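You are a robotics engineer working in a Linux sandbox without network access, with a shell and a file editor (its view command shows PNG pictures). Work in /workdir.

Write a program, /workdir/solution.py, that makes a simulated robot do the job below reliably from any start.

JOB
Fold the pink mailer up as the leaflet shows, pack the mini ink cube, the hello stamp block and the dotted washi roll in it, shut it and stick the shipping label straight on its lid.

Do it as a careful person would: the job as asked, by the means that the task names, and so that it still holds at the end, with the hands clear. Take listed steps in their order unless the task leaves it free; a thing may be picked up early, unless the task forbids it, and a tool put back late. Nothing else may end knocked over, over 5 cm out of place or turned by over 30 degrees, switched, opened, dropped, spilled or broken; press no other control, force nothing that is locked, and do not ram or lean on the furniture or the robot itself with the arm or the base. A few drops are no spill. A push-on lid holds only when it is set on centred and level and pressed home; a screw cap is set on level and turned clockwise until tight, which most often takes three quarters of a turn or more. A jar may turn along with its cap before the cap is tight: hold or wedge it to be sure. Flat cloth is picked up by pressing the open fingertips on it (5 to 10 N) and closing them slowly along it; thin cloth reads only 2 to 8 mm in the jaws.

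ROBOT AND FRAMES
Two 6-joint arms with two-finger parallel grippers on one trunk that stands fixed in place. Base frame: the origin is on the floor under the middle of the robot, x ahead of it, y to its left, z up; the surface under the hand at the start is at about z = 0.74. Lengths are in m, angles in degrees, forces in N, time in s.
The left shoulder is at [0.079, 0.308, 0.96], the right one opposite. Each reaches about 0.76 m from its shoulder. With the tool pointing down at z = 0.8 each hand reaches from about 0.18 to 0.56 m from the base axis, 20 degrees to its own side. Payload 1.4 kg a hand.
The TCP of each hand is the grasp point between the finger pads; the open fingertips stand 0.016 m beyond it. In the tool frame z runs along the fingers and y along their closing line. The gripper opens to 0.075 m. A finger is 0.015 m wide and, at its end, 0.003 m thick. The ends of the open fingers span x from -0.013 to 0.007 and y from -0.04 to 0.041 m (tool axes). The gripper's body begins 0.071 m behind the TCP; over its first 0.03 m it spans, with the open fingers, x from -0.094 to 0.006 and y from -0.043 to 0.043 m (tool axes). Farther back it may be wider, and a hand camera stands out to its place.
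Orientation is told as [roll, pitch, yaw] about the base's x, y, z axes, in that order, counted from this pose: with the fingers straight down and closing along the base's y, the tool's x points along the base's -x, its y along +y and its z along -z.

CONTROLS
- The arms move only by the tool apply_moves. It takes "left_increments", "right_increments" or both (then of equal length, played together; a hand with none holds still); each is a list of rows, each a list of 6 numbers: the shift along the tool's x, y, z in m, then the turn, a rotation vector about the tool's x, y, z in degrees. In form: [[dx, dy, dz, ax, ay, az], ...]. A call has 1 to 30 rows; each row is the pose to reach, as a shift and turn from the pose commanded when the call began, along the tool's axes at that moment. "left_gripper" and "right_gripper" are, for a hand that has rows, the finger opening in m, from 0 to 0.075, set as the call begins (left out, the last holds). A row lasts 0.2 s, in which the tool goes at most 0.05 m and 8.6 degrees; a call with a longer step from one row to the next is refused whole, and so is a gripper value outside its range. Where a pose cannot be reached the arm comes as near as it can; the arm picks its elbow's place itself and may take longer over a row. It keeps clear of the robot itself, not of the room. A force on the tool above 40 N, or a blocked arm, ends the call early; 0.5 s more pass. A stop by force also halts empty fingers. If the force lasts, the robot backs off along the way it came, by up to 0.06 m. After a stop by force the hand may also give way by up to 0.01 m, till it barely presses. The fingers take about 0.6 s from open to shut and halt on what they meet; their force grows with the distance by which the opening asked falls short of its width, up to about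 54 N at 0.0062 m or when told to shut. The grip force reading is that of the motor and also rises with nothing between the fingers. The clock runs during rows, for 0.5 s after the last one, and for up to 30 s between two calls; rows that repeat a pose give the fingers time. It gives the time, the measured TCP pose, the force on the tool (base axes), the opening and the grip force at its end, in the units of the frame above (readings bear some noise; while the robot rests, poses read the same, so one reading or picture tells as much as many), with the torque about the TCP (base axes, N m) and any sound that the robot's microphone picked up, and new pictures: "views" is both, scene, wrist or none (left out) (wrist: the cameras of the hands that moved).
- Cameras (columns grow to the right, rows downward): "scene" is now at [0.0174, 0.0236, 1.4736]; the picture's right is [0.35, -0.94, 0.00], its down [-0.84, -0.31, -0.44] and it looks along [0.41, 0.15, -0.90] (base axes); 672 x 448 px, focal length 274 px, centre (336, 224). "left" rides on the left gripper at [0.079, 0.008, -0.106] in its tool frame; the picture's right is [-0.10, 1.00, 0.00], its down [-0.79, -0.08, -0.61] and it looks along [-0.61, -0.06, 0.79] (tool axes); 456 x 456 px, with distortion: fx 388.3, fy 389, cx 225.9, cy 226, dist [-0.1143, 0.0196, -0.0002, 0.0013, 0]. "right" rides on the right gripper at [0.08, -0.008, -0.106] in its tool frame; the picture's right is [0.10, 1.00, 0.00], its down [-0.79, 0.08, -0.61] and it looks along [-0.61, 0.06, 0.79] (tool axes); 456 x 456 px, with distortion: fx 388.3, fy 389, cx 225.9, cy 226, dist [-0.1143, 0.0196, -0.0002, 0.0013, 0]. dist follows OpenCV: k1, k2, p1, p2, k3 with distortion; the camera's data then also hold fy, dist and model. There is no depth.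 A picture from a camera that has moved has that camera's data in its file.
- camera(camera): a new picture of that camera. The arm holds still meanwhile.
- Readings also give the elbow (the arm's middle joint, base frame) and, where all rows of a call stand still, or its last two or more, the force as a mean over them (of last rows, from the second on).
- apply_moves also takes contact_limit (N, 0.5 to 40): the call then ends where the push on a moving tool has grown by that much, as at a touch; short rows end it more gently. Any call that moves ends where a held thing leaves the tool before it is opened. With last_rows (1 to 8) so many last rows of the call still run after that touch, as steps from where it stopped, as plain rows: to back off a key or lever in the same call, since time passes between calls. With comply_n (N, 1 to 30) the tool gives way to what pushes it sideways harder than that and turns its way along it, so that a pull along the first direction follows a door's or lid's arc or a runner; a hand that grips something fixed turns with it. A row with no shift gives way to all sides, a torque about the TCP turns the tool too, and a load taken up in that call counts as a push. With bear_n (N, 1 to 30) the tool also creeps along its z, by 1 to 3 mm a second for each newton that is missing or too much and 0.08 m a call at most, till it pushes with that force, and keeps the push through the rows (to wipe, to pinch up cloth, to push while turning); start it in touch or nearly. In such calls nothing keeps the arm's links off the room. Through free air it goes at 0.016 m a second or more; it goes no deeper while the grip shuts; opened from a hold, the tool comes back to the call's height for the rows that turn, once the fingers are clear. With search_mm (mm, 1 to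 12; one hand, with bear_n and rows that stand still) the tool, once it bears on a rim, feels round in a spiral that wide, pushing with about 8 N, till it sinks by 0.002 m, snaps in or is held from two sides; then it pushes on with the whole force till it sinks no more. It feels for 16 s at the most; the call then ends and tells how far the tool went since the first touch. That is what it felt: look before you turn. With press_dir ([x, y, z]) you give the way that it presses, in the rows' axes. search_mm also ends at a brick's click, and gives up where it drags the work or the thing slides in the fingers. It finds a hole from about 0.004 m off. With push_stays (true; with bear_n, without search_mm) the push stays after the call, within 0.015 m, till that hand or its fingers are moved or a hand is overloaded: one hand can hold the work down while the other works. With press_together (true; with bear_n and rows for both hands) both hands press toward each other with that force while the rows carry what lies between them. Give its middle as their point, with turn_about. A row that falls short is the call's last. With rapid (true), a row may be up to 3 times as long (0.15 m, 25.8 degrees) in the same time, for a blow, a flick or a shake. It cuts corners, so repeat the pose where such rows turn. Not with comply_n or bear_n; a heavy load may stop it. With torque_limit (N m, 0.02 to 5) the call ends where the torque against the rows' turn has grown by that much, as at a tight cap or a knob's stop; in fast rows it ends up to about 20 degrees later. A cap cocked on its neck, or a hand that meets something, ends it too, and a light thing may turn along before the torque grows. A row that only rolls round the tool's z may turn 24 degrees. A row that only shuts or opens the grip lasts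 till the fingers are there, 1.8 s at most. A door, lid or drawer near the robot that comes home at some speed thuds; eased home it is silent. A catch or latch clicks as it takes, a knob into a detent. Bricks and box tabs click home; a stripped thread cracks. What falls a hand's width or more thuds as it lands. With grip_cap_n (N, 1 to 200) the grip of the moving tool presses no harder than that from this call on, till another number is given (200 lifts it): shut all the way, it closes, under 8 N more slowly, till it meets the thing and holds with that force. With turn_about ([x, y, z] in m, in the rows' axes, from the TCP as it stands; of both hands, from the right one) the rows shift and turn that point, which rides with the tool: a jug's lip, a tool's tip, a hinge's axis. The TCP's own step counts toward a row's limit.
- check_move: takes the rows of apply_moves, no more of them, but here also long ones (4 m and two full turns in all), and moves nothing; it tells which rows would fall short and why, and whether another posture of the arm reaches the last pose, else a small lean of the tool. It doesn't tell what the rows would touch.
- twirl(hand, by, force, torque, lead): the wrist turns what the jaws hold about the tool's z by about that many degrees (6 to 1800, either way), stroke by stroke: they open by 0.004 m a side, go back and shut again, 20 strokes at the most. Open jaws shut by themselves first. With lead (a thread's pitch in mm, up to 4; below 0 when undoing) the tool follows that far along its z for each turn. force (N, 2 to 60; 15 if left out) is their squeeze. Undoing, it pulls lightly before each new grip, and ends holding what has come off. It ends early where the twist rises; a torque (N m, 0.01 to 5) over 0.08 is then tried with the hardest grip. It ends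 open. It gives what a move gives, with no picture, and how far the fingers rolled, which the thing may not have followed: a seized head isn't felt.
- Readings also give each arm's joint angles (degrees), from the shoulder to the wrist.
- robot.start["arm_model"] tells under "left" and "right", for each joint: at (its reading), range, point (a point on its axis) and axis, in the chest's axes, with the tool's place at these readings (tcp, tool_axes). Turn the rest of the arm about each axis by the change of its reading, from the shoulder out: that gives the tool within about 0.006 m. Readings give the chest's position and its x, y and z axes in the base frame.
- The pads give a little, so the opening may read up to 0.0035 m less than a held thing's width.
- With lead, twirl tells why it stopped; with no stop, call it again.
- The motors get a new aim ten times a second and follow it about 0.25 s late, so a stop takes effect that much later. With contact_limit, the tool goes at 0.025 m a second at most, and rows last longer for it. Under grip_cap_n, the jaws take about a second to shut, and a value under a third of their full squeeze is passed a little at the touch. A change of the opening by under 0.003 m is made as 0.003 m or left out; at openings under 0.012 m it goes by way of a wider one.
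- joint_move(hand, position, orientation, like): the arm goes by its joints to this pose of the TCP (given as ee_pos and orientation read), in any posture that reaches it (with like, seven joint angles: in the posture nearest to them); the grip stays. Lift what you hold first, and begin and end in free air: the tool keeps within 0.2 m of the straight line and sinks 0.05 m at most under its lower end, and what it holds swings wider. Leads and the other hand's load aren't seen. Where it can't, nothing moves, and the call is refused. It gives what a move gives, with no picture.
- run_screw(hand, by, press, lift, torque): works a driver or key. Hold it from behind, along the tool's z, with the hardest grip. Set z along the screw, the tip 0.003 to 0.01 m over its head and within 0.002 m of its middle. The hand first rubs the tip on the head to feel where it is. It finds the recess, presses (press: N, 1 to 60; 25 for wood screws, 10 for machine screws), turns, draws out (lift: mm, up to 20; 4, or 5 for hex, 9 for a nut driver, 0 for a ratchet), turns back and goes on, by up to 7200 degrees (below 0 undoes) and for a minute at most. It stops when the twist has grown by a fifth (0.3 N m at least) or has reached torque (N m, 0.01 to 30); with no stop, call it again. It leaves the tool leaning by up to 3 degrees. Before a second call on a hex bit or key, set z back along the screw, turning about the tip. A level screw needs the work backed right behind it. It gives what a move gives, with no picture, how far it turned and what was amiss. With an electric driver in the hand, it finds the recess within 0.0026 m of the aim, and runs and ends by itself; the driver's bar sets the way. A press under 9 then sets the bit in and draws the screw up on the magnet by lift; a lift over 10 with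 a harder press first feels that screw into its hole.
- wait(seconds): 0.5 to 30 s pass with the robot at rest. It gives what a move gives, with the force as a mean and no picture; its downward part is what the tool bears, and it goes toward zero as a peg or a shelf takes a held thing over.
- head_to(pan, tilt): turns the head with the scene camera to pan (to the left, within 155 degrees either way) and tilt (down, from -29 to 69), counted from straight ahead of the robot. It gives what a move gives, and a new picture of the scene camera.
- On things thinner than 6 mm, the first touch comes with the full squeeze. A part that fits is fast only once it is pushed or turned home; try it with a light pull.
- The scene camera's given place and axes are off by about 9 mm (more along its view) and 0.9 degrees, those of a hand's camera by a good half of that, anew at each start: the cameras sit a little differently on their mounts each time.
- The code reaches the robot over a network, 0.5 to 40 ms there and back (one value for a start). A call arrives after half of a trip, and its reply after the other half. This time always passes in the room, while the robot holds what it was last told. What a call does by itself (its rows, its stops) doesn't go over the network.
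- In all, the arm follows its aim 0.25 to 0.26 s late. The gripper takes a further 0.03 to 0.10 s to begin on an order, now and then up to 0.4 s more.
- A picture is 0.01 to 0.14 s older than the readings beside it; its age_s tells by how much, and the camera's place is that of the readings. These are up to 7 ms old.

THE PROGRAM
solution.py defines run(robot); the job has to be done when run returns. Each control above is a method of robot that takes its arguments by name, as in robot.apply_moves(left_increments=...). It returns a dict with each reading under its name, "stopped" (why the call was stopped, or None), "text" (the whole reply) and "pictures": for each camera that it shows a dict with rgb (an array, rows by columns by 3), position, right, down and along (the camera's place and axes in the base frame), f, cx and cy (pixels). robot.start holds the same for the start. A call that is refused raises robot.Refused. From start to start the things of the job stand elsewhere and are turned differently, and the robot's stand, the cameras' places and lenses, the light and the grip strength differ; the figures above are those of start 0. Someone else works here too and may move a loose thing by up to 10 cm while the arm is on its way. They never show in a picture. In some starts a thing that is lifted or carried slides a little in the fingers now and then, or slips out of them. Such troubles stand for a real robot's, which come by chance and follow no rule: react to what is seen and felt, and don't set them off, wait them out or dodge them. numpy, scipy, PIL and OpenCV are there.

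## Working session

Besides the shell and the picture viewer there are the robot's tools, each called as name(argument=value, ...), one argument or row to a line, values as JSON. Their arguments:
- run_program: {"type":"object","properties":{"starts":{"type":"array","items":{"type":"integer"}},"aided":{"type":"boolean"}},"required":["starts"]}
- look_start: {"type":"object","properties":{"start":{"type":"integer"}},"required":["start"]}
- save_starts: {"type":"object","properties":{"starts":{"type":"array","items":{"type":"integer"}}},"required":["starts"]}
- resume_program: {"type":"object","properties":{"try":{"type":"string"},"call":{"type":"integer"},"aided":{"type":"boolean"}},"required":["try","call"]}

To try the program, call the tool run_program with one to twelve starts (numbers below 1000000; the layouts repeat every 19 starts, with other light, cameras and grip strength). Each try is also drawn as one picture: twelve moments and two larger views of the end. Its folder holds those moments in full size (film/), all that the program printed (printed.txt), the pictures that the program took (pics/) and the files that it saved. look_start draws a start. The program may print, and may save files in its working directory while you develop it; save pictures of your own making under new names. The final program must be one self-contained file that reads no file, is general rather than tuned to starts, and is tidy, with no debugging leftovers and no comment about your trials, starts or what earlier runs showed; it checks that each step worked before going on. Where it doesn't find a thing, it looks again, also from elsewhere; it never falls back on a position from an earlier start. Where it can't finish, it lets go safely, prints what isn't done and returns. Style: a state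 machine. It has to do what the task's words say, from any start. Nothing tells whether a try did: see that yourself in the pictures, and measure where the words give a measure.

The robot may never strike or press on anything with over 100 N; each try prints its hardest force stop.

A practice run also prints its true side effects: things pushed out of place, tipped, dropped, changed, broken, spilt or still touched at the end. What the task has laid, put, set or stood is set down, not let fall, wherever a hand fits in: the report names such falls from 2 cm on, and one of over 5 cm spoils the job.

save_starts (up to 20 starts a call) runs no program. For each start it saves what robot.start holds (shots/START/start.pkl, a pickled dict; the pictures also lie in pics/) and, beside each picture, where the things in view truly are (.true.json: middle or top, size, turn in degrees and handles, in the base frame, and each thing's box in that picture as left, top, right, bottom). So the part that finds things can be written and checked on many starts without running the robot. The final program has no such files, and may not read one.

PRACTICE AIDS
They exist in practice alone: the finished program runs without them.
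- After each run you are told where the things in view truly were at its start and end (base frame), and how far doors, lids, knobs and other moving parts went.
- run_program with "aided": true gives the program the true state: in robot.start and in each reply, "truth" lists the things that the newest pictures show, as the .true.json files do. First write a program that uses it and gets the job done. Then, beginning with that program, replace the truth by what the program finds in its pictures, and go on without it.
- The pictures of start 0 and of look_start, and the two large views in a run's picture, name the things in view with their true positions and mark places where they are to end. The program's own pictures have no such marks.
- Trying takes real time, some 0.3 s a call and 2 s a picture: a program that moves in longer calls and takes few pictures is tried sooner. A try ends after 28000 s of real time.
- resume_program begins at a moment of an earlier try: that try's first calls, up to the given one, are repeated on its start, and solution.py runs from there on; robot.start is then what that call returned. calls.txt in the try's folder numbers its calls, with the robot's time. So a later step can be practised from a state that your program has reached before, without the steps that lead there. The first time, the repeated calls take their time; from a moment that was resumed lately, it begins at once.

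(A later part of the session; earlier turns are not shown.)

View /workdir/tmp/m.png

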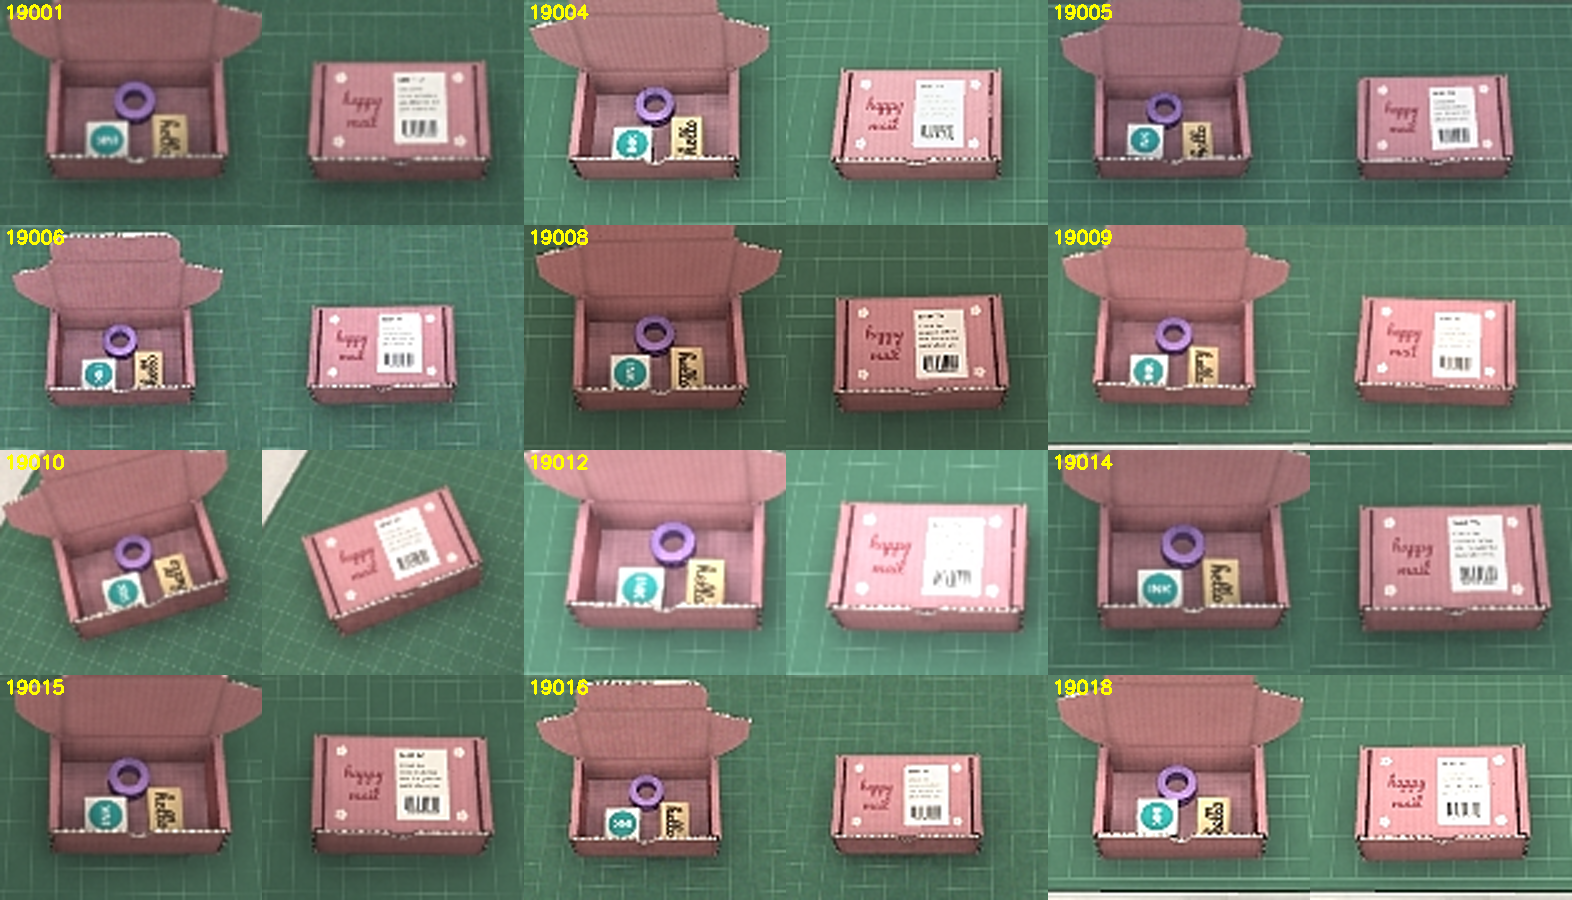

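```bash
cd /workdir && dev/py - <<'E'
import cv2,numpy as np
d='runs/132_start19010/pics/'
cv2.imwrite('tmp/n.png',np.hstack([cv2.imread(d+f) for f in ('002_scene.png','010_scene.png')]))
E
grep -n "def find_mat" -A32 src/35_things.py src/30_vision.py | cut -d- -f3- | head -50
```

```text
src/35_things.py:28:def find_mat(view, image):
    """The mat's pose, x away from the robot, from the evidence of green in a picture."""
    ground = lattice(range(0, 800, 10), range(-700, 700, 10), [0])
    green = ground[view.read(image, ground) > 0.5]
    require(len(green) > 400, "the mat is not in sight")
    guess, reach, twist = vec(*np.median(green, axis=0)), 200, 80
    for shift, angle in ((25, 5), (6, 1), (1.5, 0.3)):
        inner, outer = (np.vstack([border(MAT, sign * k * shift, 0, 20) for k in (1, 2)]) for sign in (-1, 1))
        guess = best_plan(lambda plans: np.minimum(view.read(image, spread_out(inner, plans)),
                                                   -view.read(image, spread_out(outer, plans))).sum(axis=1),
                          guess, reach, shift, twist, angle)
        reach, twist = shift, angle
    return lying(*guess)


class Thing:
    """A thing with a flat top, whose tint reaches down its sides by skirt. Its pose lies under its middle,
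    x along its length."""

    def __init__(self, name, tint, size, symmetry, skirt=0, ground=("green", "pink")):
        self.name, self.tint, self.symmetry, self.skirt, self.ground = name, tint, symmetry, skirt, ground
        self.half, self.height = vec(*size[:2]) / 2, size[2]
        self.radius = self.half[0] if symmetry < 90 else norm(self.half)
        self.pose = None

    def outline(self, grow, height):
        if self.symmetry >= 90:
            return border(self.half, grow, height)
        angles = np.arange(0, 360, 7.5)
        return np.c_[(self.radius + grow) * cos(angles), (self.radius + grow) * sin(angles), np.full(48, height)]

    def points(self):
        return place(self.pose, np.vstack([self.outline(grow, self.height - drop)[::2]
```

View /workdir/tmp/n.png

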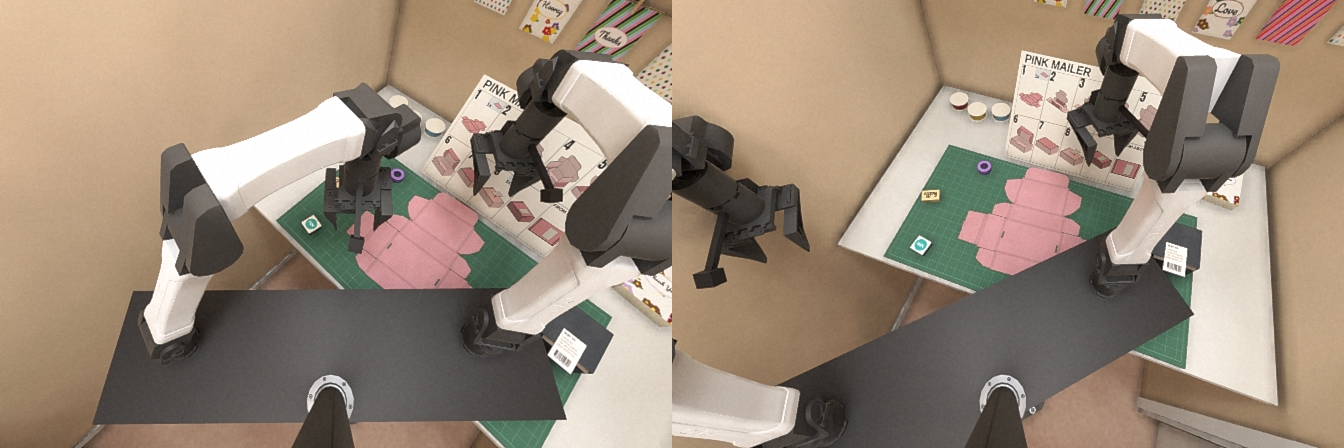

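```bash
cd /workdir && cat dev/fb.py | head -30 | cut -c1-220; grep -n "class View" -A62 src/30_vision.py | cut -d- -f2-; grep -n "def evidence" -A12 src/40_tracker.py | cut -d- -f2-; cat runs/132_start19010/pics/002_scene.json | cut -c1-400
```

```text
from mv import *
import lib_prev,os,collections
rng=np.random.default_rng(int(sys.argv[1])); S=collections.Counter(); t0=time.time()
ds=sorted(glob.glob('../runs/11[78]_start*')+glob.glob('../runs/121_start*'))
for d in ds[int(sys.argv[1])%2::2]:
    fs=sorted(glob.glob(d+'/u*.pkl'))
    for k,f in enumerate([fs[0]]+list(rng.choice(fs[4:],7))):
        u=pickle.load(open(f,'rb')); V=unplain(u['views']); v=V[-1]
        if v.name!='scene': continue
        a=rng.uniform(0,360); off=vec(90*cos(a),90*sin(a),rng.uniform(-30,30)); r=[]
        for fb in (lib_prev.Tracker.find_box,Tracker.find_box):
            tr=unplain(copy.deepcopy(u['post'])); true=plan_of(tr.box)
            if k==0: tr.state[SCENE_AT:BOX_AT]=0
            tr.aim(v); fb(tr,v,true+off,*((130,180) if k==0 else (130,60))); e=plan_of(tr.box)-true; r.append((round(norm(e[:2])),round(abs(wrap(e[2])))))
        ok=[x<(30 if k==0 else 10) and y<6 for x,y in r]; S[(k==0,*ok)]+=1
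        if not ok[1]: print(f[8:],r,{abbr(c):round(x) for c,x in tr.angles.items() if abs(x)>15 and 'ear' not in c and 'top' not in c and 'inner' not in c})
print(S,time.time()-t0)
99:class View:
    """One picture, its lens, and the robot's state when it was taken."""
    cast = np.float32([1, 1, 1])

    def __init__(self, name, picture, joints, swings, gaps):
        self.name, self.rgb = name, np.asarray(picture["rgb"])
        self.joints, self.swings, self.gaps = joints, swings, gaps
        self.focal = vec(picture["f"], picture.get("fy", picture["f"]))
        self.centre = vec(picture["cx"], picture["cy"])
        self.dist = np.asarray(picture.get("dist", np.zeros(5)), float)
        self.given = frame(to_world(picture["position"]), np.array([picture[k] for k in ("right", "down", "along")]).T)
        self.pose = self.given

    def project(self, points):
        """Pixels of world points; those behind or far beside the camera land well outside the picture."""
        local = (np.asarray(points, float) - self.pose[:3, 3]) @ self.pose[:3, :3]
        flat = local[..., :2] / np.maximum(local[..., 2:], 1.0)
        k1, k2, p1, p2, _ = self.dist
        r2 = np.minimum((flat ** 2).sum(axis=-1, keepdims=True), 2.0)
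        skew = 2 * np.clip(flat @ vec(p2, p1), -0.01, 0.01)[..., None]
        return self.centre + self.focal * (flat * (1 + k1 * r2 + k2 * r2 ** 2 + skew) + r2 * vec(p2, p1))

    def rays(self, pixels):
        flat = ((np.asarray(pixels, float) - self.centre) / self.focal).reshape(-1, 1, 2)
        flat = cv2.undistortPoints(flat, np.eye(3), self.dist)[:, 0]
        return np.c_[flat, np.ones(len(flat))] @ self.pose[:3, :3].T

    def inside(self, pixels, margin=0):
        return ((pixels >= margin) & (pixels < vec(*self.rgb.shape[1::-1]) - 1 - margin)).all(axis=-1)

    def balance(self, greens):
        """Tells the camera's colour cast from the sum of all the mat that it has shown. Returns the new sum."""
        greens = greens + self.rgb[self.tinted("green") > 0].sum(axis=0)
        self.cast = np.float32(greens / greens[1] / MAT_COLOUR)
        return greens

    def colours(self, blur):
        """The picture without its cast. A channel at the top of its range is taken to be brighter still."""
        overexposed = np.float32(self.rgb > 250)
        return cv2.GaussianBlur(self.rgb * (1 + 0.15 * overexposed) / self.cast, (0, 0), blur)

    def tinted(self, name):
        """1 where the picture shows the named colour, else 0."""
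        colours = self.colours(0.7)
        if name in TINTS:
            return np.float32(has_tint(colours, name))
        mat, value = has_tint(colours, "green"), colours.max(axis=2)
        value /= np.median(value[mat]) if mat.sum() > 1000 else 112
        raw = cv2.GaussianBlur(np.float32(self.rgb), (0, 0), 0.7)
        richness = np.minimum(*(cv2.cvtColor(image, cv2.COLOR_RGB2HSV)[..., 1] for image in (raw, raw / self.cast)))
        return np.float32((richness < 0.12) & (value > 1.3) if name == "white" else (value < 1) & ~mat)

    def read(self, image, points):
        """An image's values at world points; 0 outside the picture."""
        pixels = self.project(points)
        return sample(image, pixels) * self.inside(pixels)

    def mask_of(self, lumps, grow):
        mask = np.zeros(self.rgb.shape[:2], np.uint8)
        for lump in lumps:
            ahead = (lump - self.pose[:3, 3]) @ self.pose[:3, 2] > 15
            if ahead.sum() >= 3:
                cv2.fillConvexPoly(mask, cv2.convexHull(self.project(lump[ahead]).round().astype(np.int32)), 1)
105:    def evidence(self, view, tint="pink"):
        """1 where the picture shows the colour, else 0 where the robot may be in the way, else -1."""
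        tinted = view.tinted(tint)
        return tinted - (1 - tinted) * (1 - self.robot_mask(view))

    def misfit(self, view):
        """The share of the mailer in sight that the picture does not show where it is believed to be."""
        seen = view.read(cv2.dilate(self.evidence(view), np.ones((3, 3))), card_points(self.panels()))
        return (seen < -0.5).sum() / max((np.abs(seen) > 0.5).sum(), 1)

    def find_box(self, view, guess, reach, twist):
        """Searches widely for where the mailer, folded as it is, covers the most pink."""
        points, image = card_points(folded(np.eye(4), self.angles))[::7], np.minimum(self.evidence(view), 0.5)
{"position": [0.0216, -0.0001, 1.4736], "right": [-0.0016, -1.0, 0.0], "down": [-0.8983, 0.0014, -0.4395], "along": [0.4395, -0.0007, -0.8983], "f": 279.3, "cx": 336.0, "cy": 224.0, "age_s": 0.025}
```

save_starts(
  starts=[19010,276],
)

```text
shots/19010: start.pkl, pics/000_scene.true.json, pics/000_right.true.json, pics/000_left.true.json
shots/276: start.pkl, pics/000_scene.true.json, pics/000_right.true.json, pics/000_left.true.json
```

```bash
cd /workdir/dev && cat > first.py <<'E'
import lib,glob,json,pickle,builtins
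from lib import *
from lay import LAY
class Stub:
    Refused=KeyError
    def __init__(s,start,f):
        s.start=start; s.p=dict(json.load(open(f+'.json')),rgb=cv2.imread(f+'.png')[...,::-1])
    def camera(s,camera): return {'pictures':{'scene':s.p}}
def first(d):
    n=int(d.split('start')[1]); k=n if glob.glob(f'/workdir/shots/{n}') else n%19
    job=Job(Stub(pickle.load(open(f'/workdir/shots/{k}/start.pkl','rb')),d+'/pics/002_scene')); v=job.room.find_mat(); return job,v
def true_mat(n):
    L=LAY[n%19]; return lying(*L['green project mat']) if 'green project mat' in L else lying(*L['shipping label'])@frame((-17,315,0))
if __name__=='__main__':
  for d in ('/workdir/runs/132_start19010','/workdir/runs/130_start276'):
    job,v=first(d); r=job.room; P=dict(r.parked); builtins.print(d[-6:],plan_of(r.mat).round(1),{h:p[:3,3] for h,p in P.items()})
    r.mat=lying(251,-269,-45); r.furnish(); builtins.print(' true parked',{h:p[:3,3] for h,p in r.parked.items()})
    for h in HANDS:
        qs=np.linspace(job.body.arms[h].goal,job.body.joints_for(h,P[h])[0],10)
        builtins.print('  ',h,job.body.pose(h)[:3,3].round(),[round(clearance(h,Chain(h,q),75,r.fixed)) for q in qs])
E
./py first.py; grep -n "def arm_lumps" -A22 ../src/*.py | cut -d- -f3-;  grep -n "def clearance" -A22 ../src/*.py | cut -d- -f3-
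```

```text
t19010 [ 378.5 -132.5  -45.4] {'left': array([270., 450., 200.]), 'right': array([ 270., -450.,  200.])}
 true parked {'left': array([270., 270., 200.]), 'right': array([ 270., -450.,  200.])}
   left [266. -52. 202.] [30, 30, 30, 30, 30, -1, -29, -19, -30, -31]
   right [ 347. -357.  202.] [30, 30, 30, 30, 30, 30, 30, 30, 30, 30]
art276 [ 240.5 -259.   -45. ] {'left': array([270., 270., 200.]), 'right': array([ 270., -450.,  200.])}
 true parked {'left': array([270., 270., 200.]), 'right': array([ 270., -450.,  200.])}
   left [274.   3. 201.] [30, 30, 30, 30, 30, 30, 30, 30, 30, 30]
   right [ 290. -323.  268.] [30, 30, 30, 30, 30, 30, 30, 30, 30, 30]
../src/30_vision.py:44:def arm_lumps(hand, chain, gap):
    return hand_lumps(hand, chain.pose, gap) + [drum(*part) for part in arm_drums(hand, chain)]


def skin(lumps, step):
    """Points spread over the faces of convex lumps."""
    clouds = []
    for lump in lumps:
        count = int(norm(np.ptp(lump, axis=0)) / step) + 1
        shares = lattice(range(count + 1), range(count + 1)) / count
        shares = np.c_[shares, 1 - shares.sum(axis=1)]
        clouds.append((shares[shares[:, 2] > -1e-9] @ lump[ConvexHull(lump).simplices]).reshape(-1, 3))
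    points = np.vstack(clouds)
    return points[np.unique((points / (0.7 * step)).round(), axis=0, return_index=True)[1]]


@functools.cache
def hand_shape(hand, gap):
    """The planes that bound the hand's lumps, where each lump's planes begin, and the lumps' corners."""
    lumps = hand_lumps(hand, np.eye(4), gap)
    planes = [np.unique(ConvexHull(lump).equations.round(5), axis=0) for lump in lumps]
    return np.vstack(planes), np.cumsum([0] + [len(part) for part in planes[:-1]]), np.vstack(lumps)

../src/30_vision.py:68:def clearance(hand, chain, gap, points):
    """About how far the hand and the forearm are from the nearest of the points, up to 30 mm."""
    planes, firsts, _ = hand_shape(hand, round(gap))
    points = points[norm(points - chain.points[4]) < 260]
    local = place(inverse(chain.pose), points)
    local = local[(np.abs(local - (0, 0, -105)) < (130, 100, 140)).all(axis=1)]
    gaps = np.maximum.reduceat(local @ planes[:, :3].T + planes[:, 3], firsts, axis=1)
    least = gaps.min(initial=30)
    for a, b, radius in arm_drums(hand, chain)[:4]:
        along = (points - a) @ unit(b - a)
        beside = norm(points - a - np.outer(along, unit(b - a))) - radius
        least = np.maximum(np.maximum(-along, along - norm(b - a)), beside).min(initial=least)
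    return least


# ---------------------------------------------------------------------------------------------
# Pictures

TINTS = {  # hue, how far it may be off, least saturation
    "green": (141, 31, 0.18), "pink": (352, 20, 0.12), "teal": (177, 13, 0.38), "tan": (42, 17, 0.16),
    "purple": (274, 26, 0.18),
}
MAT_COLOUR = vec(0.67, 1, 0.825)
```

```bash
cd /workdir && cp dev/lib.py dev/lib_prev.py && dev/py - <<'E'
import sys; sys.path.insert(0,'dev'); from ed import *
redef("def find_mat(",'''def find_mat(view, image):
    """The mat's pose, x away from the robot, from the evidence of green in a picture.
    It is first placed by its area, which holds good when much of its rim is hidden, and then by that rim."""
    ground = lattice(range(0, 800, 10), range(-700, 700, 10), [0])
    green = ground[view.read(image, ground) > 0.5]
    require(len(green) > 400, "the mat is not in sight")
    area = lattice(*(np.linspace(12 - half, half - 12, int(half / 12)) for half in MAT), [0])
    beside_card = cv2.blur(np.maximum(image, view.tinted("pink") - 1), (5, 5))
    guess = best_plan(lambda plans: view.read(beside_card, spread_out(area, plans)).sum(axis=1),
                      vec(*np.median(green, axis=0)), 275, 25, 80, 5)
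    reach, twist = 48, 8
    for shift, angle in ((12, 2), (6, 1), (1.5, 0.3)):
        inner, outer = (np.vstack([border(MAT, sign * k * shift, 0, 20) for k in (1, 2)]) for sign in (-1, 1))
        guess = best_plan(lambda plans: np.minimum(view.read(image, spread_out(inner, plans)),
                                                   -view.read(image, spread_out(outer, plans))).sum(axis=1),
                          guess, reach, shift, twist, angle)
        reach, twist = shift, angle
    return lying(*guess)
''')
E
git diff --stat 2>/dev/null | tail -1; grep -n "def find_mat" src/*.py; dev/py dev/build.py lib; cd dev; cat > fm.py <<'E'
from first import *
import lib_prev,os,sys,time
def given(f):
    p=json.load(open(f)); return frame(to_world(p['position']),np.array([p[k] for k in('right','down','along')]).T)
seen=set(); E=[]
for d in sorted(glob.glob('/workdir/runs/1[0-9][0-9]_start*'))[::-1]:
    n=int(d.split('start')[1].split('_')[0]); f=d+'/pics/002_scene'
    if n in seen or n%2!=int(sys.argv[1]) or not os.path.exists(f+'.png') or not os.path.exists(d+'/pics/000_left.json'): continue
    seen.add(n); J={h:solve_arm(h,given(f'{d}/pics/000_{h}.json')@inverse(CAMERA_MOUNT[h]))[0] for h in HANDS}
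    v=View('scene',dict(json.load(open(f+'.json')),rgb=cv2.imread(f+'.png')[...,::-1]),J,dict.fromkeys(HANDS,0),dict.fromkeys(HANDS,75)); v.balance(MAT_COLOUR)
    tr=Tracker(); tr.aim(v); im=tr.evidence(v,'green'); t0=time.time()
    e=[plan_of(inverse(true_mat(n))@fn(v,im)) for fn in (find_mat,lib_prev.find_mat)]; E.append(e)
    if max(norm(x[:2]) for x in e)>36 or max(abs(x[2]) for x in e)>3.5: builtins.print(n,n%19,*[x.round() for x in e],'%.1fs'%(time.time()-t0),flush=True)
builtins.print(len(E),np.abs(E).max(axis=0).round(1).tolist(),np.std(E,axis=0).round(1).tolist())
E
(./py fm.py 0 > ../tmp/s1.txt 2>&1 &); ./py fm.py 1 > ../tmp/s2.txt 2>&1; sleep 25; cat ../tmp/s1.txt ../tmp/s2.txt
```

```text
src/35_things.py:28:def find_mat(view, image):
src/55_hand.py:25:    def find_mat(self):
19010 10 [-5.  9. -0.] [ -3. 186.  -0.] 1.9s
268 2 [42. 23. -2.] [42. 22. -2.] 1.9s
262 15 [21. 32.  2.] [ 4. 34.  3.] 1.9s
252 5 [0. 6. 1.] [-192.  181.  -86.] 1.9s
258 11 [35. 13.  2.] [35. 12.  2.] 1.9s
226 17 [45. -8.  0.] [45. -8.  0.] 1.9s
214 5 [26. -2.  4.] [52. -4.  1.] 1.9s
192 2 [42. -6. -1.] [42. -6. -1.] 1.8s
188 17 [-140.   14.  -13.] [-201.    2.   -1.] 1.9s
186 15 [-83. -15. -28.] [-13. -17.  -1.] 1.9s
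164 12 [-161.    4.  -10.] [-15. -22.   0.] 1.9s
59 [[161.1, 32.4, 27.9], [201.0, 186.3, 85.9]] [[34.4, 11.4, 4.3], [40.5, 34.9, 11.1]]
19015 15 [37. 14.  1.] [37. 14.  1.] 1.9s
273 7 [21.  4.  1.] [-98.  17. -16.] 1.9s
243 15 [40. 15.  1.] [40. 16.  1.] 1.9s
239 11 [37.  7.  2.] [37.  7.  2.] 1.9s
211 2 [-168.  -11.   -8.] [-141.  -15.   -7.] 1.9s
9517 17 [2. 8. 1.] [-122.    8.    0.] 2.0s
9513 13 [22.  8.  1.] [ 149. -270.  -69.] 1.8s
380005 5 [-10. -27.  -1.] [-181.  -21.   -4.] 1.9s
255 8 [2. 2. 1.] [-88. -18. -18.] 1.9s
235 7 [ -3. -22.   1.] [-165.   -7.   -5.] 1.9s
233 5 [ 6. -2.  0.] [-104.   -8.   -6.] 1.9s
209 0 [-36.  -2.  -1.] [-36.  -2.  -1.] 1.9s
169 17 [-48.  -6.  -4.] [-22.  -4.   0.] 1.9s
51 [[167.7, 31.8, 7.6], [181.0, 270.5, 69.3]] [[29.7, 12.8, 1.5], [55.3, 39.7, 10.2]]
```

```bash
cd /workdir && dev/py - <<'E'
import sys; sys.path.insert(0,'dev'); from ed import *
sub('''    beside_card = cv2.blur(np.maximum(image, view.tinted("pink") - 1), (5, 5))
    guess = best_plan(lambda plans: view.read(beside_card, spread_out(area, plans)).sum(axis=1),''','''    lenient = cv2.blur(np.maximum(image, -0.15), (5, 5))
    guess = best_plan(lambda plans: view.read(lenient, spread_out(area, plans)).sum(axis=1),''')
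E
dev/py dev/build.py lib; cd dev; sed -i 's/max(norm(x\[:2\]) for x in e)>36 or max(abs(x\[2\]) for x in e)>3.5/norm(e[0][:2])>46 or abs(e[0][2])>3.5 or n%19==10/' fm.py; (./py fm.py 0 > ../tmp/s1.txt 2>&1 &); ./py fm.py 1 > ../tmp/s2.txt 2>&1; sleep 25; cat ../tmp/s1.txt ../tmp/s2.txt
```

```text
19010 10 [-5.  9. -0.] [ -3. 186.  -0.] 1.8s
276 10 [-11.  -1.   0.] [-11.  -1.   0.] 1.8s
268 2 [42. 23. -2.] [42. 22. -2.] 1.8s
380010 10 [13. -5. -2.] [14. -5. -2.] 1.8s
238 10 [1. 0. 1.] [ 1. -0.  1.] 1.8s
214 5 [26. -2.  4.] [52. -4.  1.] 1.9s
200 10 [27.  2.  1.] [27.  2.  1.] 1.9s
162 10 [17. -4.  0.] [17. -4.  1.] 1.8s
59 [[45.0, 32.4, 4.4], [201.0, 186.3, 85.9]] [[16.6, 11.8, 0.9], [40.5, 34.9, 11.1]]
219 10 [ 23. -10.  -0.] [ 23. -10.  -0.] 1.8s
9513 13 [98.  9.  1.] [ 149. -270.  -69.] 1.9s
257 10 [ 3. 16. -1.] [ 3. 17. -1.] 1.8s
181 10 [  3. -11.   0.] [  2. -11.   0.] 1.8s
51 [[98.0, 31.8, 2.0], [181.0, 270.5, 69.3]] [[21.2, 12.8, 0.8], [55.3, 39.7, 10.2]]
```

```bash
cd /workdir && grep -l "passed its limit" runs/1[12]*/printed.txt runs/1[12]*/log.txt | head -20; grep -h -B7 -A2 "passed its limit" $(grep -l "\(pack\|make_room\).*passed its limit" runs/1[12]*/log.txt) | cut -c1-190 | head -40
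```

```text
runs/125_start9518/printed.txt
runs/118_start238/log.txt
```

```bash
cd /workdir && grep -n "passed its limit" runs/125_start9518/printed.txt runs/118_start238/log.txt | cut -c1-220; grep -il "force on\|STOP" runs/1[12]*/log.txt | head -20; grep -h -i -B6 -A2 "force on" $(grep -il "force on" runs/12*/log.txt) | grep -B6 -A2 -i "put_down.*force\|pack.*force\|make_room.*force" | cut -c1-200 | head -30; ls runs/132_start19018/pics | grep png | sed -n '195,260p' | tr '\n' ' ' | sed 's/.png//g'
```

```text
runs/125_start9518/printed.txt:1:make_room: a move was cut short (stopped in row 1 (left hand): the force on the tool passed its limit at 40 N (the readings are from after the stop); the commanded pose is now the measure
runs/118_start238/log.txt:400:  call 469 apply_moves stopped in row 1 (right hand): the force on the tool passed its limit at 40 N (the readings are from after the stop); the commanded pose is now the measured one [-1.0,
runs/115_start200/log.txt
runs/115_start201/log.txt
runs/115_start202/log.txt
runs/115_start203/log.txt
runs/115_start206/log.txt
runs/115_start207/log.txt
runs/116_start209/log.txt
runs/116_start210/log.txt
runs/116_start214/log.txt
runs/116_start216/log.txt
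runs/116_start217/log.txt
runs/117_start211/log.txt
runs/117_start219/log.txt
runs/117_start221/log.txt
runs/117_start222/log.txt
runs/118_start223/log.txt
runs/118_start226/log.txt
runs/118_start228/log.txt
runs/118_start229/log.txt
runs/118_start230/log.txt
```

```bash
cd /workdir && ls runs/132_start19018/pics | grep png | sed 's/.png//;s/_scene/s/;s/_left/l/;s/_right/r/' | awk '$0+0>470 && $0+0<680' | tr '\n' ' '; echo; sed -n 575,640p runs/132_start19018/calls.txt | awk '{printf "%s:%s%s ",$1,$2,substr($4,1,1)}'
```

```text
472l 473r 474s 476r 477s 489l 490r 491s 520l 521r 522s 527r 528s 542s 545l 556l 557s 574s 576l 587l 588s 608s 610l 629s 631l 642l 643s 660s 663l 664s 672r 673s 
575:807.4a 576:807.4c 577:817.0a 578:817.0c 579:821.0a 580:822.2a 581:823.0a 582:823.7a 583:824.5a 584:826.6a 585:827.3a 586:828.3a 587:829.2a 588:833.7a 589:834.8a 590:836.2a 591:836.9a 592:837.7a 593:838.5j 594:842.1a 595:842.8j 596:844.0a 597:844.0c 598:853.2a 599:853.3c 600:856.4a 601:858.1a 602:858.8a 603:859.5a 604:860.4a 605:862.5a 606:863.2a 607:864.2a 608:868.9a 609:870.5a 610:870.5c 611:870.5c 612:874.5a 613:876.0a 614:877.0a 615:877.7a 616:878.4a 617:879.2a 618:879.9a 619:880.6a 620:881.4a 621:882.3a 622:883.4a 623:885.0a 624:885.9j 625:888.0a 626:893.8a 627:894.9a 628:895.0c 629:906.2a 630:910.8a 631:910.9c 632:910.9c 633:912.4a 634:913.2a 635:913.9a 636:914.6a 637:917.4a 638:918.3a 639:922.1a 640:922.1c 
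```

```bash
cd /workdir && cat > solution.py <<'E'
def run(robot):
    print(" | ".join(l for l in robot.start["text"].splitlines() if "right" not in l[:6] and "chest" not in l))
    raise SystemExit("probe only")
E
```

```text
(no output)
```

resume_program(
  try="132_start19018",
  call=587,
)

```text
start 19018: the program crashed; ended at 832 s after 0 calls; force stops 0; side effects: km stamp is still touched; picture: runs/134_start19018/film.png
truly, at the start (base frame, m): pink mailer middle [0.47, 0.014, 0.75], turned -100.0 degrees; mini ink cube middle [0.478, 0.261, 0.758], turned -173.0 degrees; pink mailer inside top [0.474, 0.013, 0.752], turned -100.0 degrees; hello stamp block middle [0.599, 0.241, 0.758], turned -39.0 degrees; dotted washi roll middle [0.341, 0.332, 0.757], turned 127.0 degrees; shipping label middle [0.537, -0.295, 0.824], turned -90.0 degrees; pink mailer left front ear middle [0.413, 0.128, 0.75], turned to -0.0 degrees (shut 90.0, open 0.0); pink mailer left inner wall middle [0.501, 0.18, 0.75], turned to -0.0 degrees (shut 90.0, open 0.0); pink mailer left wall top middle [0.495, 0.151, 0.75], turned to -0.0 degrees (shut 90.0, open 0.0); pink mailer left outer wall middle [0.49, 0.122, 0.75], turned to 0.0 degrees (shut 90.0, open 0.0); pink mailer right front ear middle [0.376, -0.073, 0.75], turned to -0.0 degrees (shut 90.0, open 0.0); pink mailer front wall middle [0.394, 0.028, 0.75], turned to 0.0 degrees (shut 90.0, open 0.0); pink mailer right wall top middle [0.445, -0.124, 0.75], turned to -0.0 degrees (shut 90.0, open 0.0); pink mailer right outer wall middle [0.45, -0.094, 0.75], turned to 0.0 degrees (shut 90.0, open 0.0); pink mailer right inner wall middle [0.439, -0.152, 0.75], turned to -0.0 degrees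 (shut 90.0, open 0.0); pink mailer left back ear middle [0.564, 0.1, 0.75], turned to 0.0 degrees (shut 90.0, open 0.0)
truly, at the end (base frame, m): pink mailer middle [0.4, -0.067, 0.75], turned -87.0 degrees; mini ink cube middle [0.457, 0.331, 0.758], turned -178.0 degrees; pink mailer inside top [0.404, -0.067, 0.752], turned -87.0 degrees; hello stamp block middle [0.38, 0.204, 0.781], turned 0.0 degrees; dotted washi roll middle [0.426, -0.052, 0.76], turned 129.0 degrees; shipping label middle [0.537, -0.295, 0.824], turned -90.0 degrees; pink mailer left outer wall middle [0.395, 0.017, 0.777], turned to 89.5 degrees (shut 90.0, open 0.0); pink mailer left wall top middle [0.396, 0.013, 0.803], turned to 92.1 degrees (shut 90.0, open 0.0); pink mailer left front ear middle [0.366, 0.012, 0.776], turned to 89.4 degrees (shut 90.0, open 0.0); pink mailer left back ear middle [0.425, 0.015, 0.776], turned to 89.4 degrees (shut 90.0, open 0.0); pink mailer left inner wall middle [0.396, 0.009, 0.778], turned to 87.1 degrees (shut 90.0, open 0.0); pink mailer left lid wing middle [0.446, 0.027, 0.854], turned to 0.7 degrees (shut 90.0, open 0.0); green project mat middle [0.519, 0.02, 0.744], turned -90.0 degrees; pink mailer front wall middle [0.348, -0.07, 0.777], turned to 89.8 degrees (shut 90.0, open 0.0); pink mailer back wall middle [0.451, -0.064, 0.777], turned to 89.8 degrees (shut 90.0, open 0.0); pink mailer lid middle [0.452, -0.064, 0.853], turned to 0.1 degrees (shut 90.0, open 0.0)
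truly, parts that move: pink mailer left front ear turns from 90 (shut) to 0 (open) degrees: -0 at the start, -0 to 152.1 on the way, 89.4 at the end; pink mailer left inner wall turns from 90 (shut) to 0 (open) degrees: -0 at the start, -0 to 110.5 on the way, 87.1 at the end; pink mailer left wall top turns from 90 (shut) to 0 (open) degrees: -0 at the start, -0 to 96.7 on the way, 92.1 at the end; pink mailer left outer wall turns from 90 (shut) to 0 (open) degrees: 0 at the start, 0 to 90.5 on the way, 89.5 at the end; pink mailer right front ear turns from 90 (shut) to 0 (open) degrees: -0 at the start, -0 to 156.1 on the way, 89.4 at the end; pink mailer front wall turns from 90 (shut) to 0 (open) degrees: 0 at the start, 0 to 89.8 on the way, 89.8 at the end; pink mailer right wall top turns from 90 (shut) to 0 (open) degrees: -0 at the start, -0.2 to 98.9 on the way, 89.6 at the end; pink mailer right outer wall turns from 90 (shut) to 0 (open) degrees: 0 at the start, 0 to 90.5 on the way, 89.5 at the end
time: 832.0 | left_ee_pos: [0.3819, 0.2093, 0.7882] | left_orientation: [4.9, -23.4, -3.3] | left_wrist_force: [2.7, -0.2, -1.2] | left_ft_torque: [-0.02, 0.06, -0.07] | left_finger_gap: 0.0335 | left_grasp_force: 16.6 | left_joint angles: [19.2, 20.2, 0.0, 129.5, 9.0, 101.0, 14.9] | left_elbow: [0.165, 0.263, 1.208] | left joints allow a turn about the tool's z of: [140.0, -100.0] | head pan, tilt: [0.0, 63.9]
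probe only
```

```bash
cd /workdir && dev/py dev/build.py final; dev/py - <<'E'
import cv2,numpy as np
d='runs/132_start19018/pics/'
T=[]
for f in '542_scene 545_left 556_left 557_scene 574_scene 576_left 587_left 588_scene 608_scene 610_left 629_scene 631_left'.split():
    im=cv2.imread(d+f+'.png')
    im=cv2.resize(im[70:270,170:400] if 'scene' in f else im,(300,270)); cv2.putText(im,f,(4,16),0,.5,(0,255,255),1); T.append(im)
cv2.imwrite('tmp/n.png',np.vstack([np.hstack(T[i:i+4]) for i in (0,4,8)]))
E
sed -n 533,575p runs/132_start19018/calls.txt | awk '{printf "%s:%s%s ",$1,$2,substr($4,1,1)}'
```

```text
533:746.0a 534:746.7a 535:747.8a 536:749.0a 537:750.5a 538:751.4j 539:753.5a 540:759.1a 541:760.2a 542:760.3c 543:768.1a 544:768.1c 545:770.1a 546:771.2a 547:772.0a 548:772.7a 549:773.4a 550:775.7a 551:776.5a 552:777.4a 553:781.0a 554:782.5a 555:782.5c 556:782.6c 557:785.3a 558:786.9a 559:787.9a 560:788.6a 561:789.4a 562:790.1a 563:790.8a 564:791.5a 565:792.3a 566:793.2a 567:794.4a 568:795.7a 569:796.4a 570:797.2a 571:798.0j 572:800.6a 573:805.5a 574:806.3j 575:807.4a 
```

View /workdir/tmp/n.png

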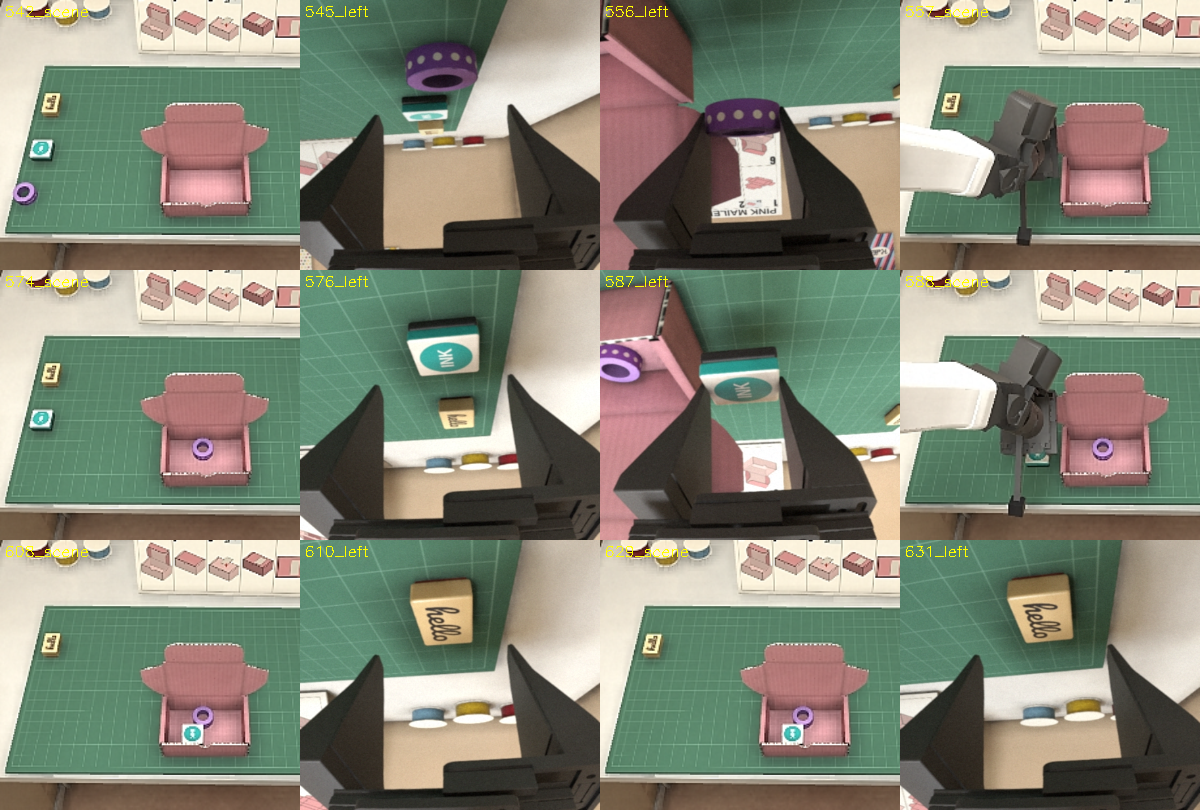

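```bash
cd /workdir && dev/py dev/build.py final && cp solution.py old/final_135.py && rm -rf old/src_135 && cp -r src old/src_135 && awk 'length>120{print FILENAME": "FNR}' solution.py; grep -n "truth\|open(\|pickle\|RESUME\|probe" solution.py; wc -l solution.py
```

```text
2738 solution.py
```

run_program(
  starts=[19029,19019,19021,19048,19022,19026,19030,19032,19067,19036,19037,19024],
)

```text
start 19029: the program ran to its end; ended at 1318 s after 879 calls; force stops 0; side effects: none; picture: runs/135_start19029/film.png
truly, at the start (base frame, m): pink mailer middle [0.254, -0.219, 0.75], turned -132.0 degrees; mini ink cube middle [0.367, 0.056, 0.758], turned -145.0 degrees; pink mailer inside top [0.257, -0.221, 0.752], turned -132.0 degrees; hello stamp block middle [0.507, -0.019, 0.758], turned 69.0 degrees; dotted washi roll middle [0.536, -0.205, 0.757], turned -79.0 degrees; shipping label middle [0.038, -0.501, 0.824], turned -135.0 degrees; pink mailer left front ear middle [0.265, -0.091, 0.75], turned to -0.0 degrees (shut 90.0, open 0.0); pink mailer left wall top middle [0.347, -0.114, 0.75], turned to -0.0 degrees (shut 90.0, open 0.0); pink mailer left outer wall middle [0.327, -0.136, 0.75], turned to 0.0 degrees (shut 90.0, open 0.0); pink mailer left inner wall middle [0.366, -0.092, 0.75], turned to -0.0 degrees (shut 90.0, open 0.0); pink mailer right back ear middle [0.243, -0.346, 0.75], turned to 0.0 degrees (shut 90.0, open 0.0); green project mat middle [0.251, -0.269, 0.744], turned -135.0 degrees; pink mailer right outer wall middle [0.181, -0.301, 0.75], turned to 0.0 degrees (shut 90.0, open 0.0); pink mailer back wall middle [0.313, -0.271, 0.75], turned to -0.0 degrees (shut 90.0, open 0.0); pink mailer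 front wall middle [0.196, -0.167, 0.75], turned to 0.0 degrees (shut 90.0, open 0.0); pink mailer right lid wing middle [0.31, -0.39, 0.75], turned to 0.0 degrees (shut 90.0, open 0.0)
truly, at the end (base frame, m): shipping label middle [0.381, -0.104, 0.803], turned -92.0 degrees; mailer leaflet middle [0.482, -0.502, 0.873], turned -135.0 degrees; label feeder middle [0.07, -0.534, 0.786], turned -135.0 degrees; green project mat middle [0.251, -0.269, 0.744], turned -135.0 degrees; pink mailer left wall top middle [0.385, -0.004, 0.803], turned to 94.0 degrees (shut 90.0, open 0.0); pink mailer left outer wall middle [0.385, -0.001, 0.777], turned to 89.5 degrees (shut 90.0, open 0.0); pink mailer left inner wall middle [0.385, -0.008, 0.777], turned to 85.2 degrees (shut 90.0, open 0.0); pink mailer right wall top middle [0.381, -0.165, 0.804], turned to 85.1 degrees (shut 90.0, open 0.0); pink mailer right outer wall middle [0.381, -0.168, 0.777], turned to 89.5 degrees (shut 90.0, open 0.0); pink mailer right inner wall middle [0.382, -0.161, 0.778], turned to 94.1 degrees (shut 90.0, open 0.0); pink mailer front wall middle [0.331, -0.083, 0.777], turned to 89.3 degrees (shut 90.0, open 0.0); pink mailer tuck flap middle [0.334, -0.083, 0.776], turned to 88.0 degrees (shut 90.0, open 0.0); pink mailer lid middle [0.384, -0.084, 0.801], turned to 91.5 degrees (shut 90.0, open 0.0); pink mailer back wall middle [0.434, -0.085, 0.777], turned to 91.2 degrees (shut 90.0, open 0.0); wrapped notelet pack middle [0.191, -0.842, 0.755], turned -142.0 degrees
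truly, parts that move: pink mailer left front ear turns from 90 (shut) to 0 (open) degrees: -0 at the start, -0 to 158 on the way, 89.7 at the end; pink mailer left wall top turns from 90 (shut) to 0 (open) degrees: -0 at the start, -0.2 to 99.1 on the way, 94 at the end; pink mailer left outer wall turns from 90 (shut) to 0 (open) degrees: 0 at the start, 0 to 90.6 on the way, 89.5 at the end; pink mailer left inner wall turns from 90 (shut) to 0 (open) degrees: -0 at the start, -0 to 110.5 on the way, 85.2 at the end; pink mailer right back ear turns from 90 (shut) to 0 (open) degrees: 0 at the start, -22.5 to 157.1 on the way, 89.4 at the end; pink mailer right outer wall turns from 90 (shut) to 0 (open) degrees: 0 at the start, 0 to 90.5 on the way, 89.5 at the end; pink mailer back wall turns from 90 (shut) to 0 (open) degrees: -0 at the start, -0 to 146.1 on the way, 91.2 at the end; pink mailer front wall turns from 90 (shut) to 0 (open) degrees: 0 at the start, 0 to 91.3 on the way, 89.3 at the end
pack: a move was cut short (right hand out of reach: row 8 (row 8: the arm would meet the robot's body; short by 0.017 m and 4.0 degrees))
The mailer is folded, packed, shut and labelled.

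start 19019: the program ran to its end; ended at 1034 s after 712 calls; force stops 0; side effects: none; picture: runs/135_start19019/film.png
truly, at the start (base frame, m): pink mailer middle [0.348, 0.098, 0.75], turned -86.0 degrees; mini ink cube middle [0.437, 0.487, 0.758], turned -99.0 degrees; pink mailer inside top [0.352, 0.098, 0.752], turned -86.0 degrees; hello stamp block middle [0.502, 0.32, 0.758], turned 161.0 degrees; dotted washi roll middle [0.361, 0.406, 0.757], turned 118.0 degrees; shipping label middle [0.397, -0.196, 0.824], turned -90.0 degrees; pink mailer right front ear middle [0.279, -0.01, 0.75], turned to -0.0 degrees (shut 90.0, open 0.0); pink mailer front wall middle [0.271, 0.092, 0.75], turned to 0.0 degrees (shut 90.0, open 0.0); pink mailer right outer wall middle [0.356, -0.012, 0.75], turned to 0.0 degrees (shut 90.0, open 0.0); pink mailer right wall top middle [0.359, -0.041, 0.75], turned to -0.0 degrees (shut 90.0, open 0.0); pink mailer left inner wall middle [0.336, 0.266, 0.75], turned to -0.0 degrees (shut 90.0, open 0.0); pink mailer right inner wall middle [0.361, -0.07, 0.75], turned to -0.0 degrees (shut 90.0, open 0.0); pink mailer left wall top middle [0.338, 0.237, 0.75], turned to -0.0 degrees (shut 90.0, open 0.0); pink mailer left front ear middle [0.264, 0.194, 0.75], turned to -0.0 degrees (shut 90.0, open 0.0); pink mailer right back ear middle [0.432, 0.002, 0.75], turned to 0.0 degrees (shut 90.0, open 0.0); green project mat middle [0.382, 0.119, 0.744], turned -90.0 degrees
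truly, at the end (base frame, m): shipping label middle [0.346, 0.098, 0.803], turned -90.0 degrees; label feeder middle [0.442, -0.196, 0.786], turned -90.0 degrees; pink mailer left wall top middle [0.35, 0.198, 0.804], turned to 85.8 degrees (shut 90.0, open 0.0); pink mailer left inner wall middle [0.35, 0.194, 0.778], turned to 93.4 degrees (shut 90.0, open 0.0); pink mailer lid middle [0.349, 0.117, 0.801], turned to 91.5 degrees (shut 90.0, open 0.0); pink mailer front wall middle [0.297, 0.118, 0.777], turned to 89.3 degrees (shut 90.0, open 0.0); pink mailer tuck flap middle [0.3, 0.118, 0.776], turned to 88.0 degrees (shut 90.0, open 0.0); pink mailer back wall middle [0.4, 0.117, 0.777], turned to 91.2 degrees (shut 90.0, open 0.0); green project mat middle [0.383, 0.12, 0.744], turned -90.0 degrees; pink mailer right wall top middle [0.347, 0.037, 0.803], turned to 92.9 degrees (shut 90.0, open 0.0); pink mailer right outer wall middle [0.347, 0.034, 0.777], turned to 89.5 degrees (shut 90.0, open 0.0); pink mailer right inner wall middle [0.347, 0.041, 0.777], turned to 86.3 degrees (shut 90.0, open 0.0)
truly, parts that move: pink mailer right front ear turns from 90 (shut) to 0 (open) degrees: -0 at the start, -0 to 154.7 on the way, 89.5 at the end; pink mailer front wall turns from 90 (shut) to 0 (open) degrees: 0 at the start, 0 to 91.3 on the way, 89.3 at the end; pink mailer right outer wall turns from 90 (shut) to 0 (open) degrees: 0 at the start, 0 to 90.5 on the way, 89.5 at the end; pink mailer right wall top turns from 90 (shut) to 0 (open) degrees: -0 at the start, -0.2 to 99.4 on the way, 92.9 at the end; pink mailer left inner wall turns from 90 (shut) to 0 (open) degrees: -0 at the start, -0 to 109.9 on the way, 93.4 at the end; pink mailer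 right inner wall turns from 90 (shut) to 0 (open) degrees: -0 at the start, -0 to 110.1 on the way, 86.3 at the end; pink mailer left wall top turns from 90 (shut) to 0 (open) degrees: -0 at the start, -0 to 93.8 on the way, 85.8 at the end; pink mailer left front ear turns from 90 (shut) to 0 (open) degrees: -0 at the start, -0 to 150 on the way, 89.4 at the end
The mailer is folded, packed, shut and labelled.

start 19021: the program ran to its end; ended at 1098 s after 767 calls; force stops 0; side effects: none; picture: runs/135_start19021/film.png
truly, at the start (base frame, m): pink mailer middle [0.341, 0.043, 0.75], turned -93.0 degrees; mini ink cube middle [0.498, 0.384, 0.758], turned -16.0 degrees; pink mailer inside top [0.345, 0.043, 0.752], turned -93.0 degrees; hello stamp block middle [0.541, 0.198, 0.758], turned -128.0 degrees; dotted washi roll middle [0.28, 0.331, 0.757], turned 128.0 degrees; shipping label middle [0.396, -0.226, 0.824], turned -89.0 degrees; pink mailer right front ear middle [0.26, -0.055, 0.75], turned to -0.0 degrees (shut 90.0, open 0.0); pink mailer right outer wall middle [0.336, -0.067, 0.75], turned to 0.0 degrees (shut 90.0, open 0.0); pink mailer right wall top middle [0.335, -0.097, 0.75], turned to -0.0 degrees (shut 90.0, open 0.0); pink mailer front wall middle [0.263, 0.047, 0.75], turned to 0.0 degrees (shut 90.0, open 0.0); pink mailer right inner wall middle [0.333, -0.125, 0.75], turned to -0.0 degrees (shut 90.0, open 0.0); pink mailer right back ear middle [0.413, -0.063, 0.75], turned to 0.0 degrees (shut 90.0, open 0.0); pink mailer back wall middle [0.419, 0.04, 0.75], turned to -0.0 degrees (shut 90.0, open 0.0); pink mailer left inner wall middle [0.349, 0.212, 0.75], turned to -0.0 degrees (shut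 90.0, open 0.0); green project mat middle [0.374, 0.088, 0.744], turned -89.0 degrees; pink mailer left wall top middle [0.348, 0.183, 0.75], turned to -0.0 degrees (shut 90.0, open 0.0)
truly, at the end (base frame, m): shipping label middle [0.367, 0.072, 0.803], turned -91.0 degrees; label feeder middle [0.442, -0.225, 0.786], turned -89.0 degrees; pink mailer left wall top middle [0.371, 0.172, 0.803], turned to 94.0 degrees (shut 90.0, open 0.0); pink mailer left outer wall middle [0.371, 0.175, 0.777], turned to 89.5 degrees (shut 90.0, open 0.0); pink mailer left inner wall middle [0.371, 0.168, 0.777], turned to 85.2 degrees (shut 90.0, open 0.0); pink mailer front wall middle [0.316, 0.094, 0.777], turned to 89.2 degrees (shut 90.0, open 0.0); pink mailer lid middle [0.369, 0.092, 0.801], turned to 91.3 degrees (shut 90.0, open 0.0); pink mailer tuck flap middle [0.319, 0.093, 0.776], turned to 88.2 degrees (shut 90.0, open 0.0); pink mailer right wall top middle [0.365, 0.011, 0.803], turned to 94.1 degrees (shut 90.0, open 0.0); pink mailer right outer wall middle [0.365, 0.008, 0.777], turned to 89.5 degrees (shut 90.0, open 0.0); pink mailer back wall middle [0.419, 0.09, 0.777], turned to 91.3 degrees (shut 90.0, open 0.0); pink mailer right inner wall middle [0.365, 0.015, 0.777], turned to 85.1 degrees (shut 90.0, open 0.0); green project mat middle [0.374, 0.089, 0.744], turned -89.0 degrees
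truly, parts that move: pink mailer right front ear turns from 90 (shut) to 0 (open) degrees: -0 at the start, -0 to 153.6 on the way, 89.4 at the end; pink mailer right outer wall turns from 90 (shut) to 0 (open) degrees: 0 at the start, 0 to 90.5 on the way, 89.5 at the end; pink mailer right wall top turns from 90 (shut) to 0 (open) degrees: -0 at the start, -0.2 to 99.4 on the way, 94.1 at the end; pink mailer front wall turns from 90 (shut) to 0 (open) degrees: 0 at the start, 0 to 91.3 on the way, 89.2 at the end; pink mailer right inner wall turns from 90 (shut) to 0 (open) degrees: -0 at the start, -0 to 110.5 on the way, 85.1 at the end; pink mailer right back ear turns from 90 (shut) to 0 (open) degrees: 0 at the start, -1.1 to 155.7 on the way, 89.8 at the end; pink mailer back wall turns from 90 (shut) to 0 (open) degrees: -0 at the start, -0 to 142.4 on the way, 91.3 at the end; pink mailer left inner wall turns from 90 (shut) to 0 (open) degrees: -0 at the start, -0 to 109.6 on the way, 85.2 at the end
The mailer is folded, packed, shut and labelled.

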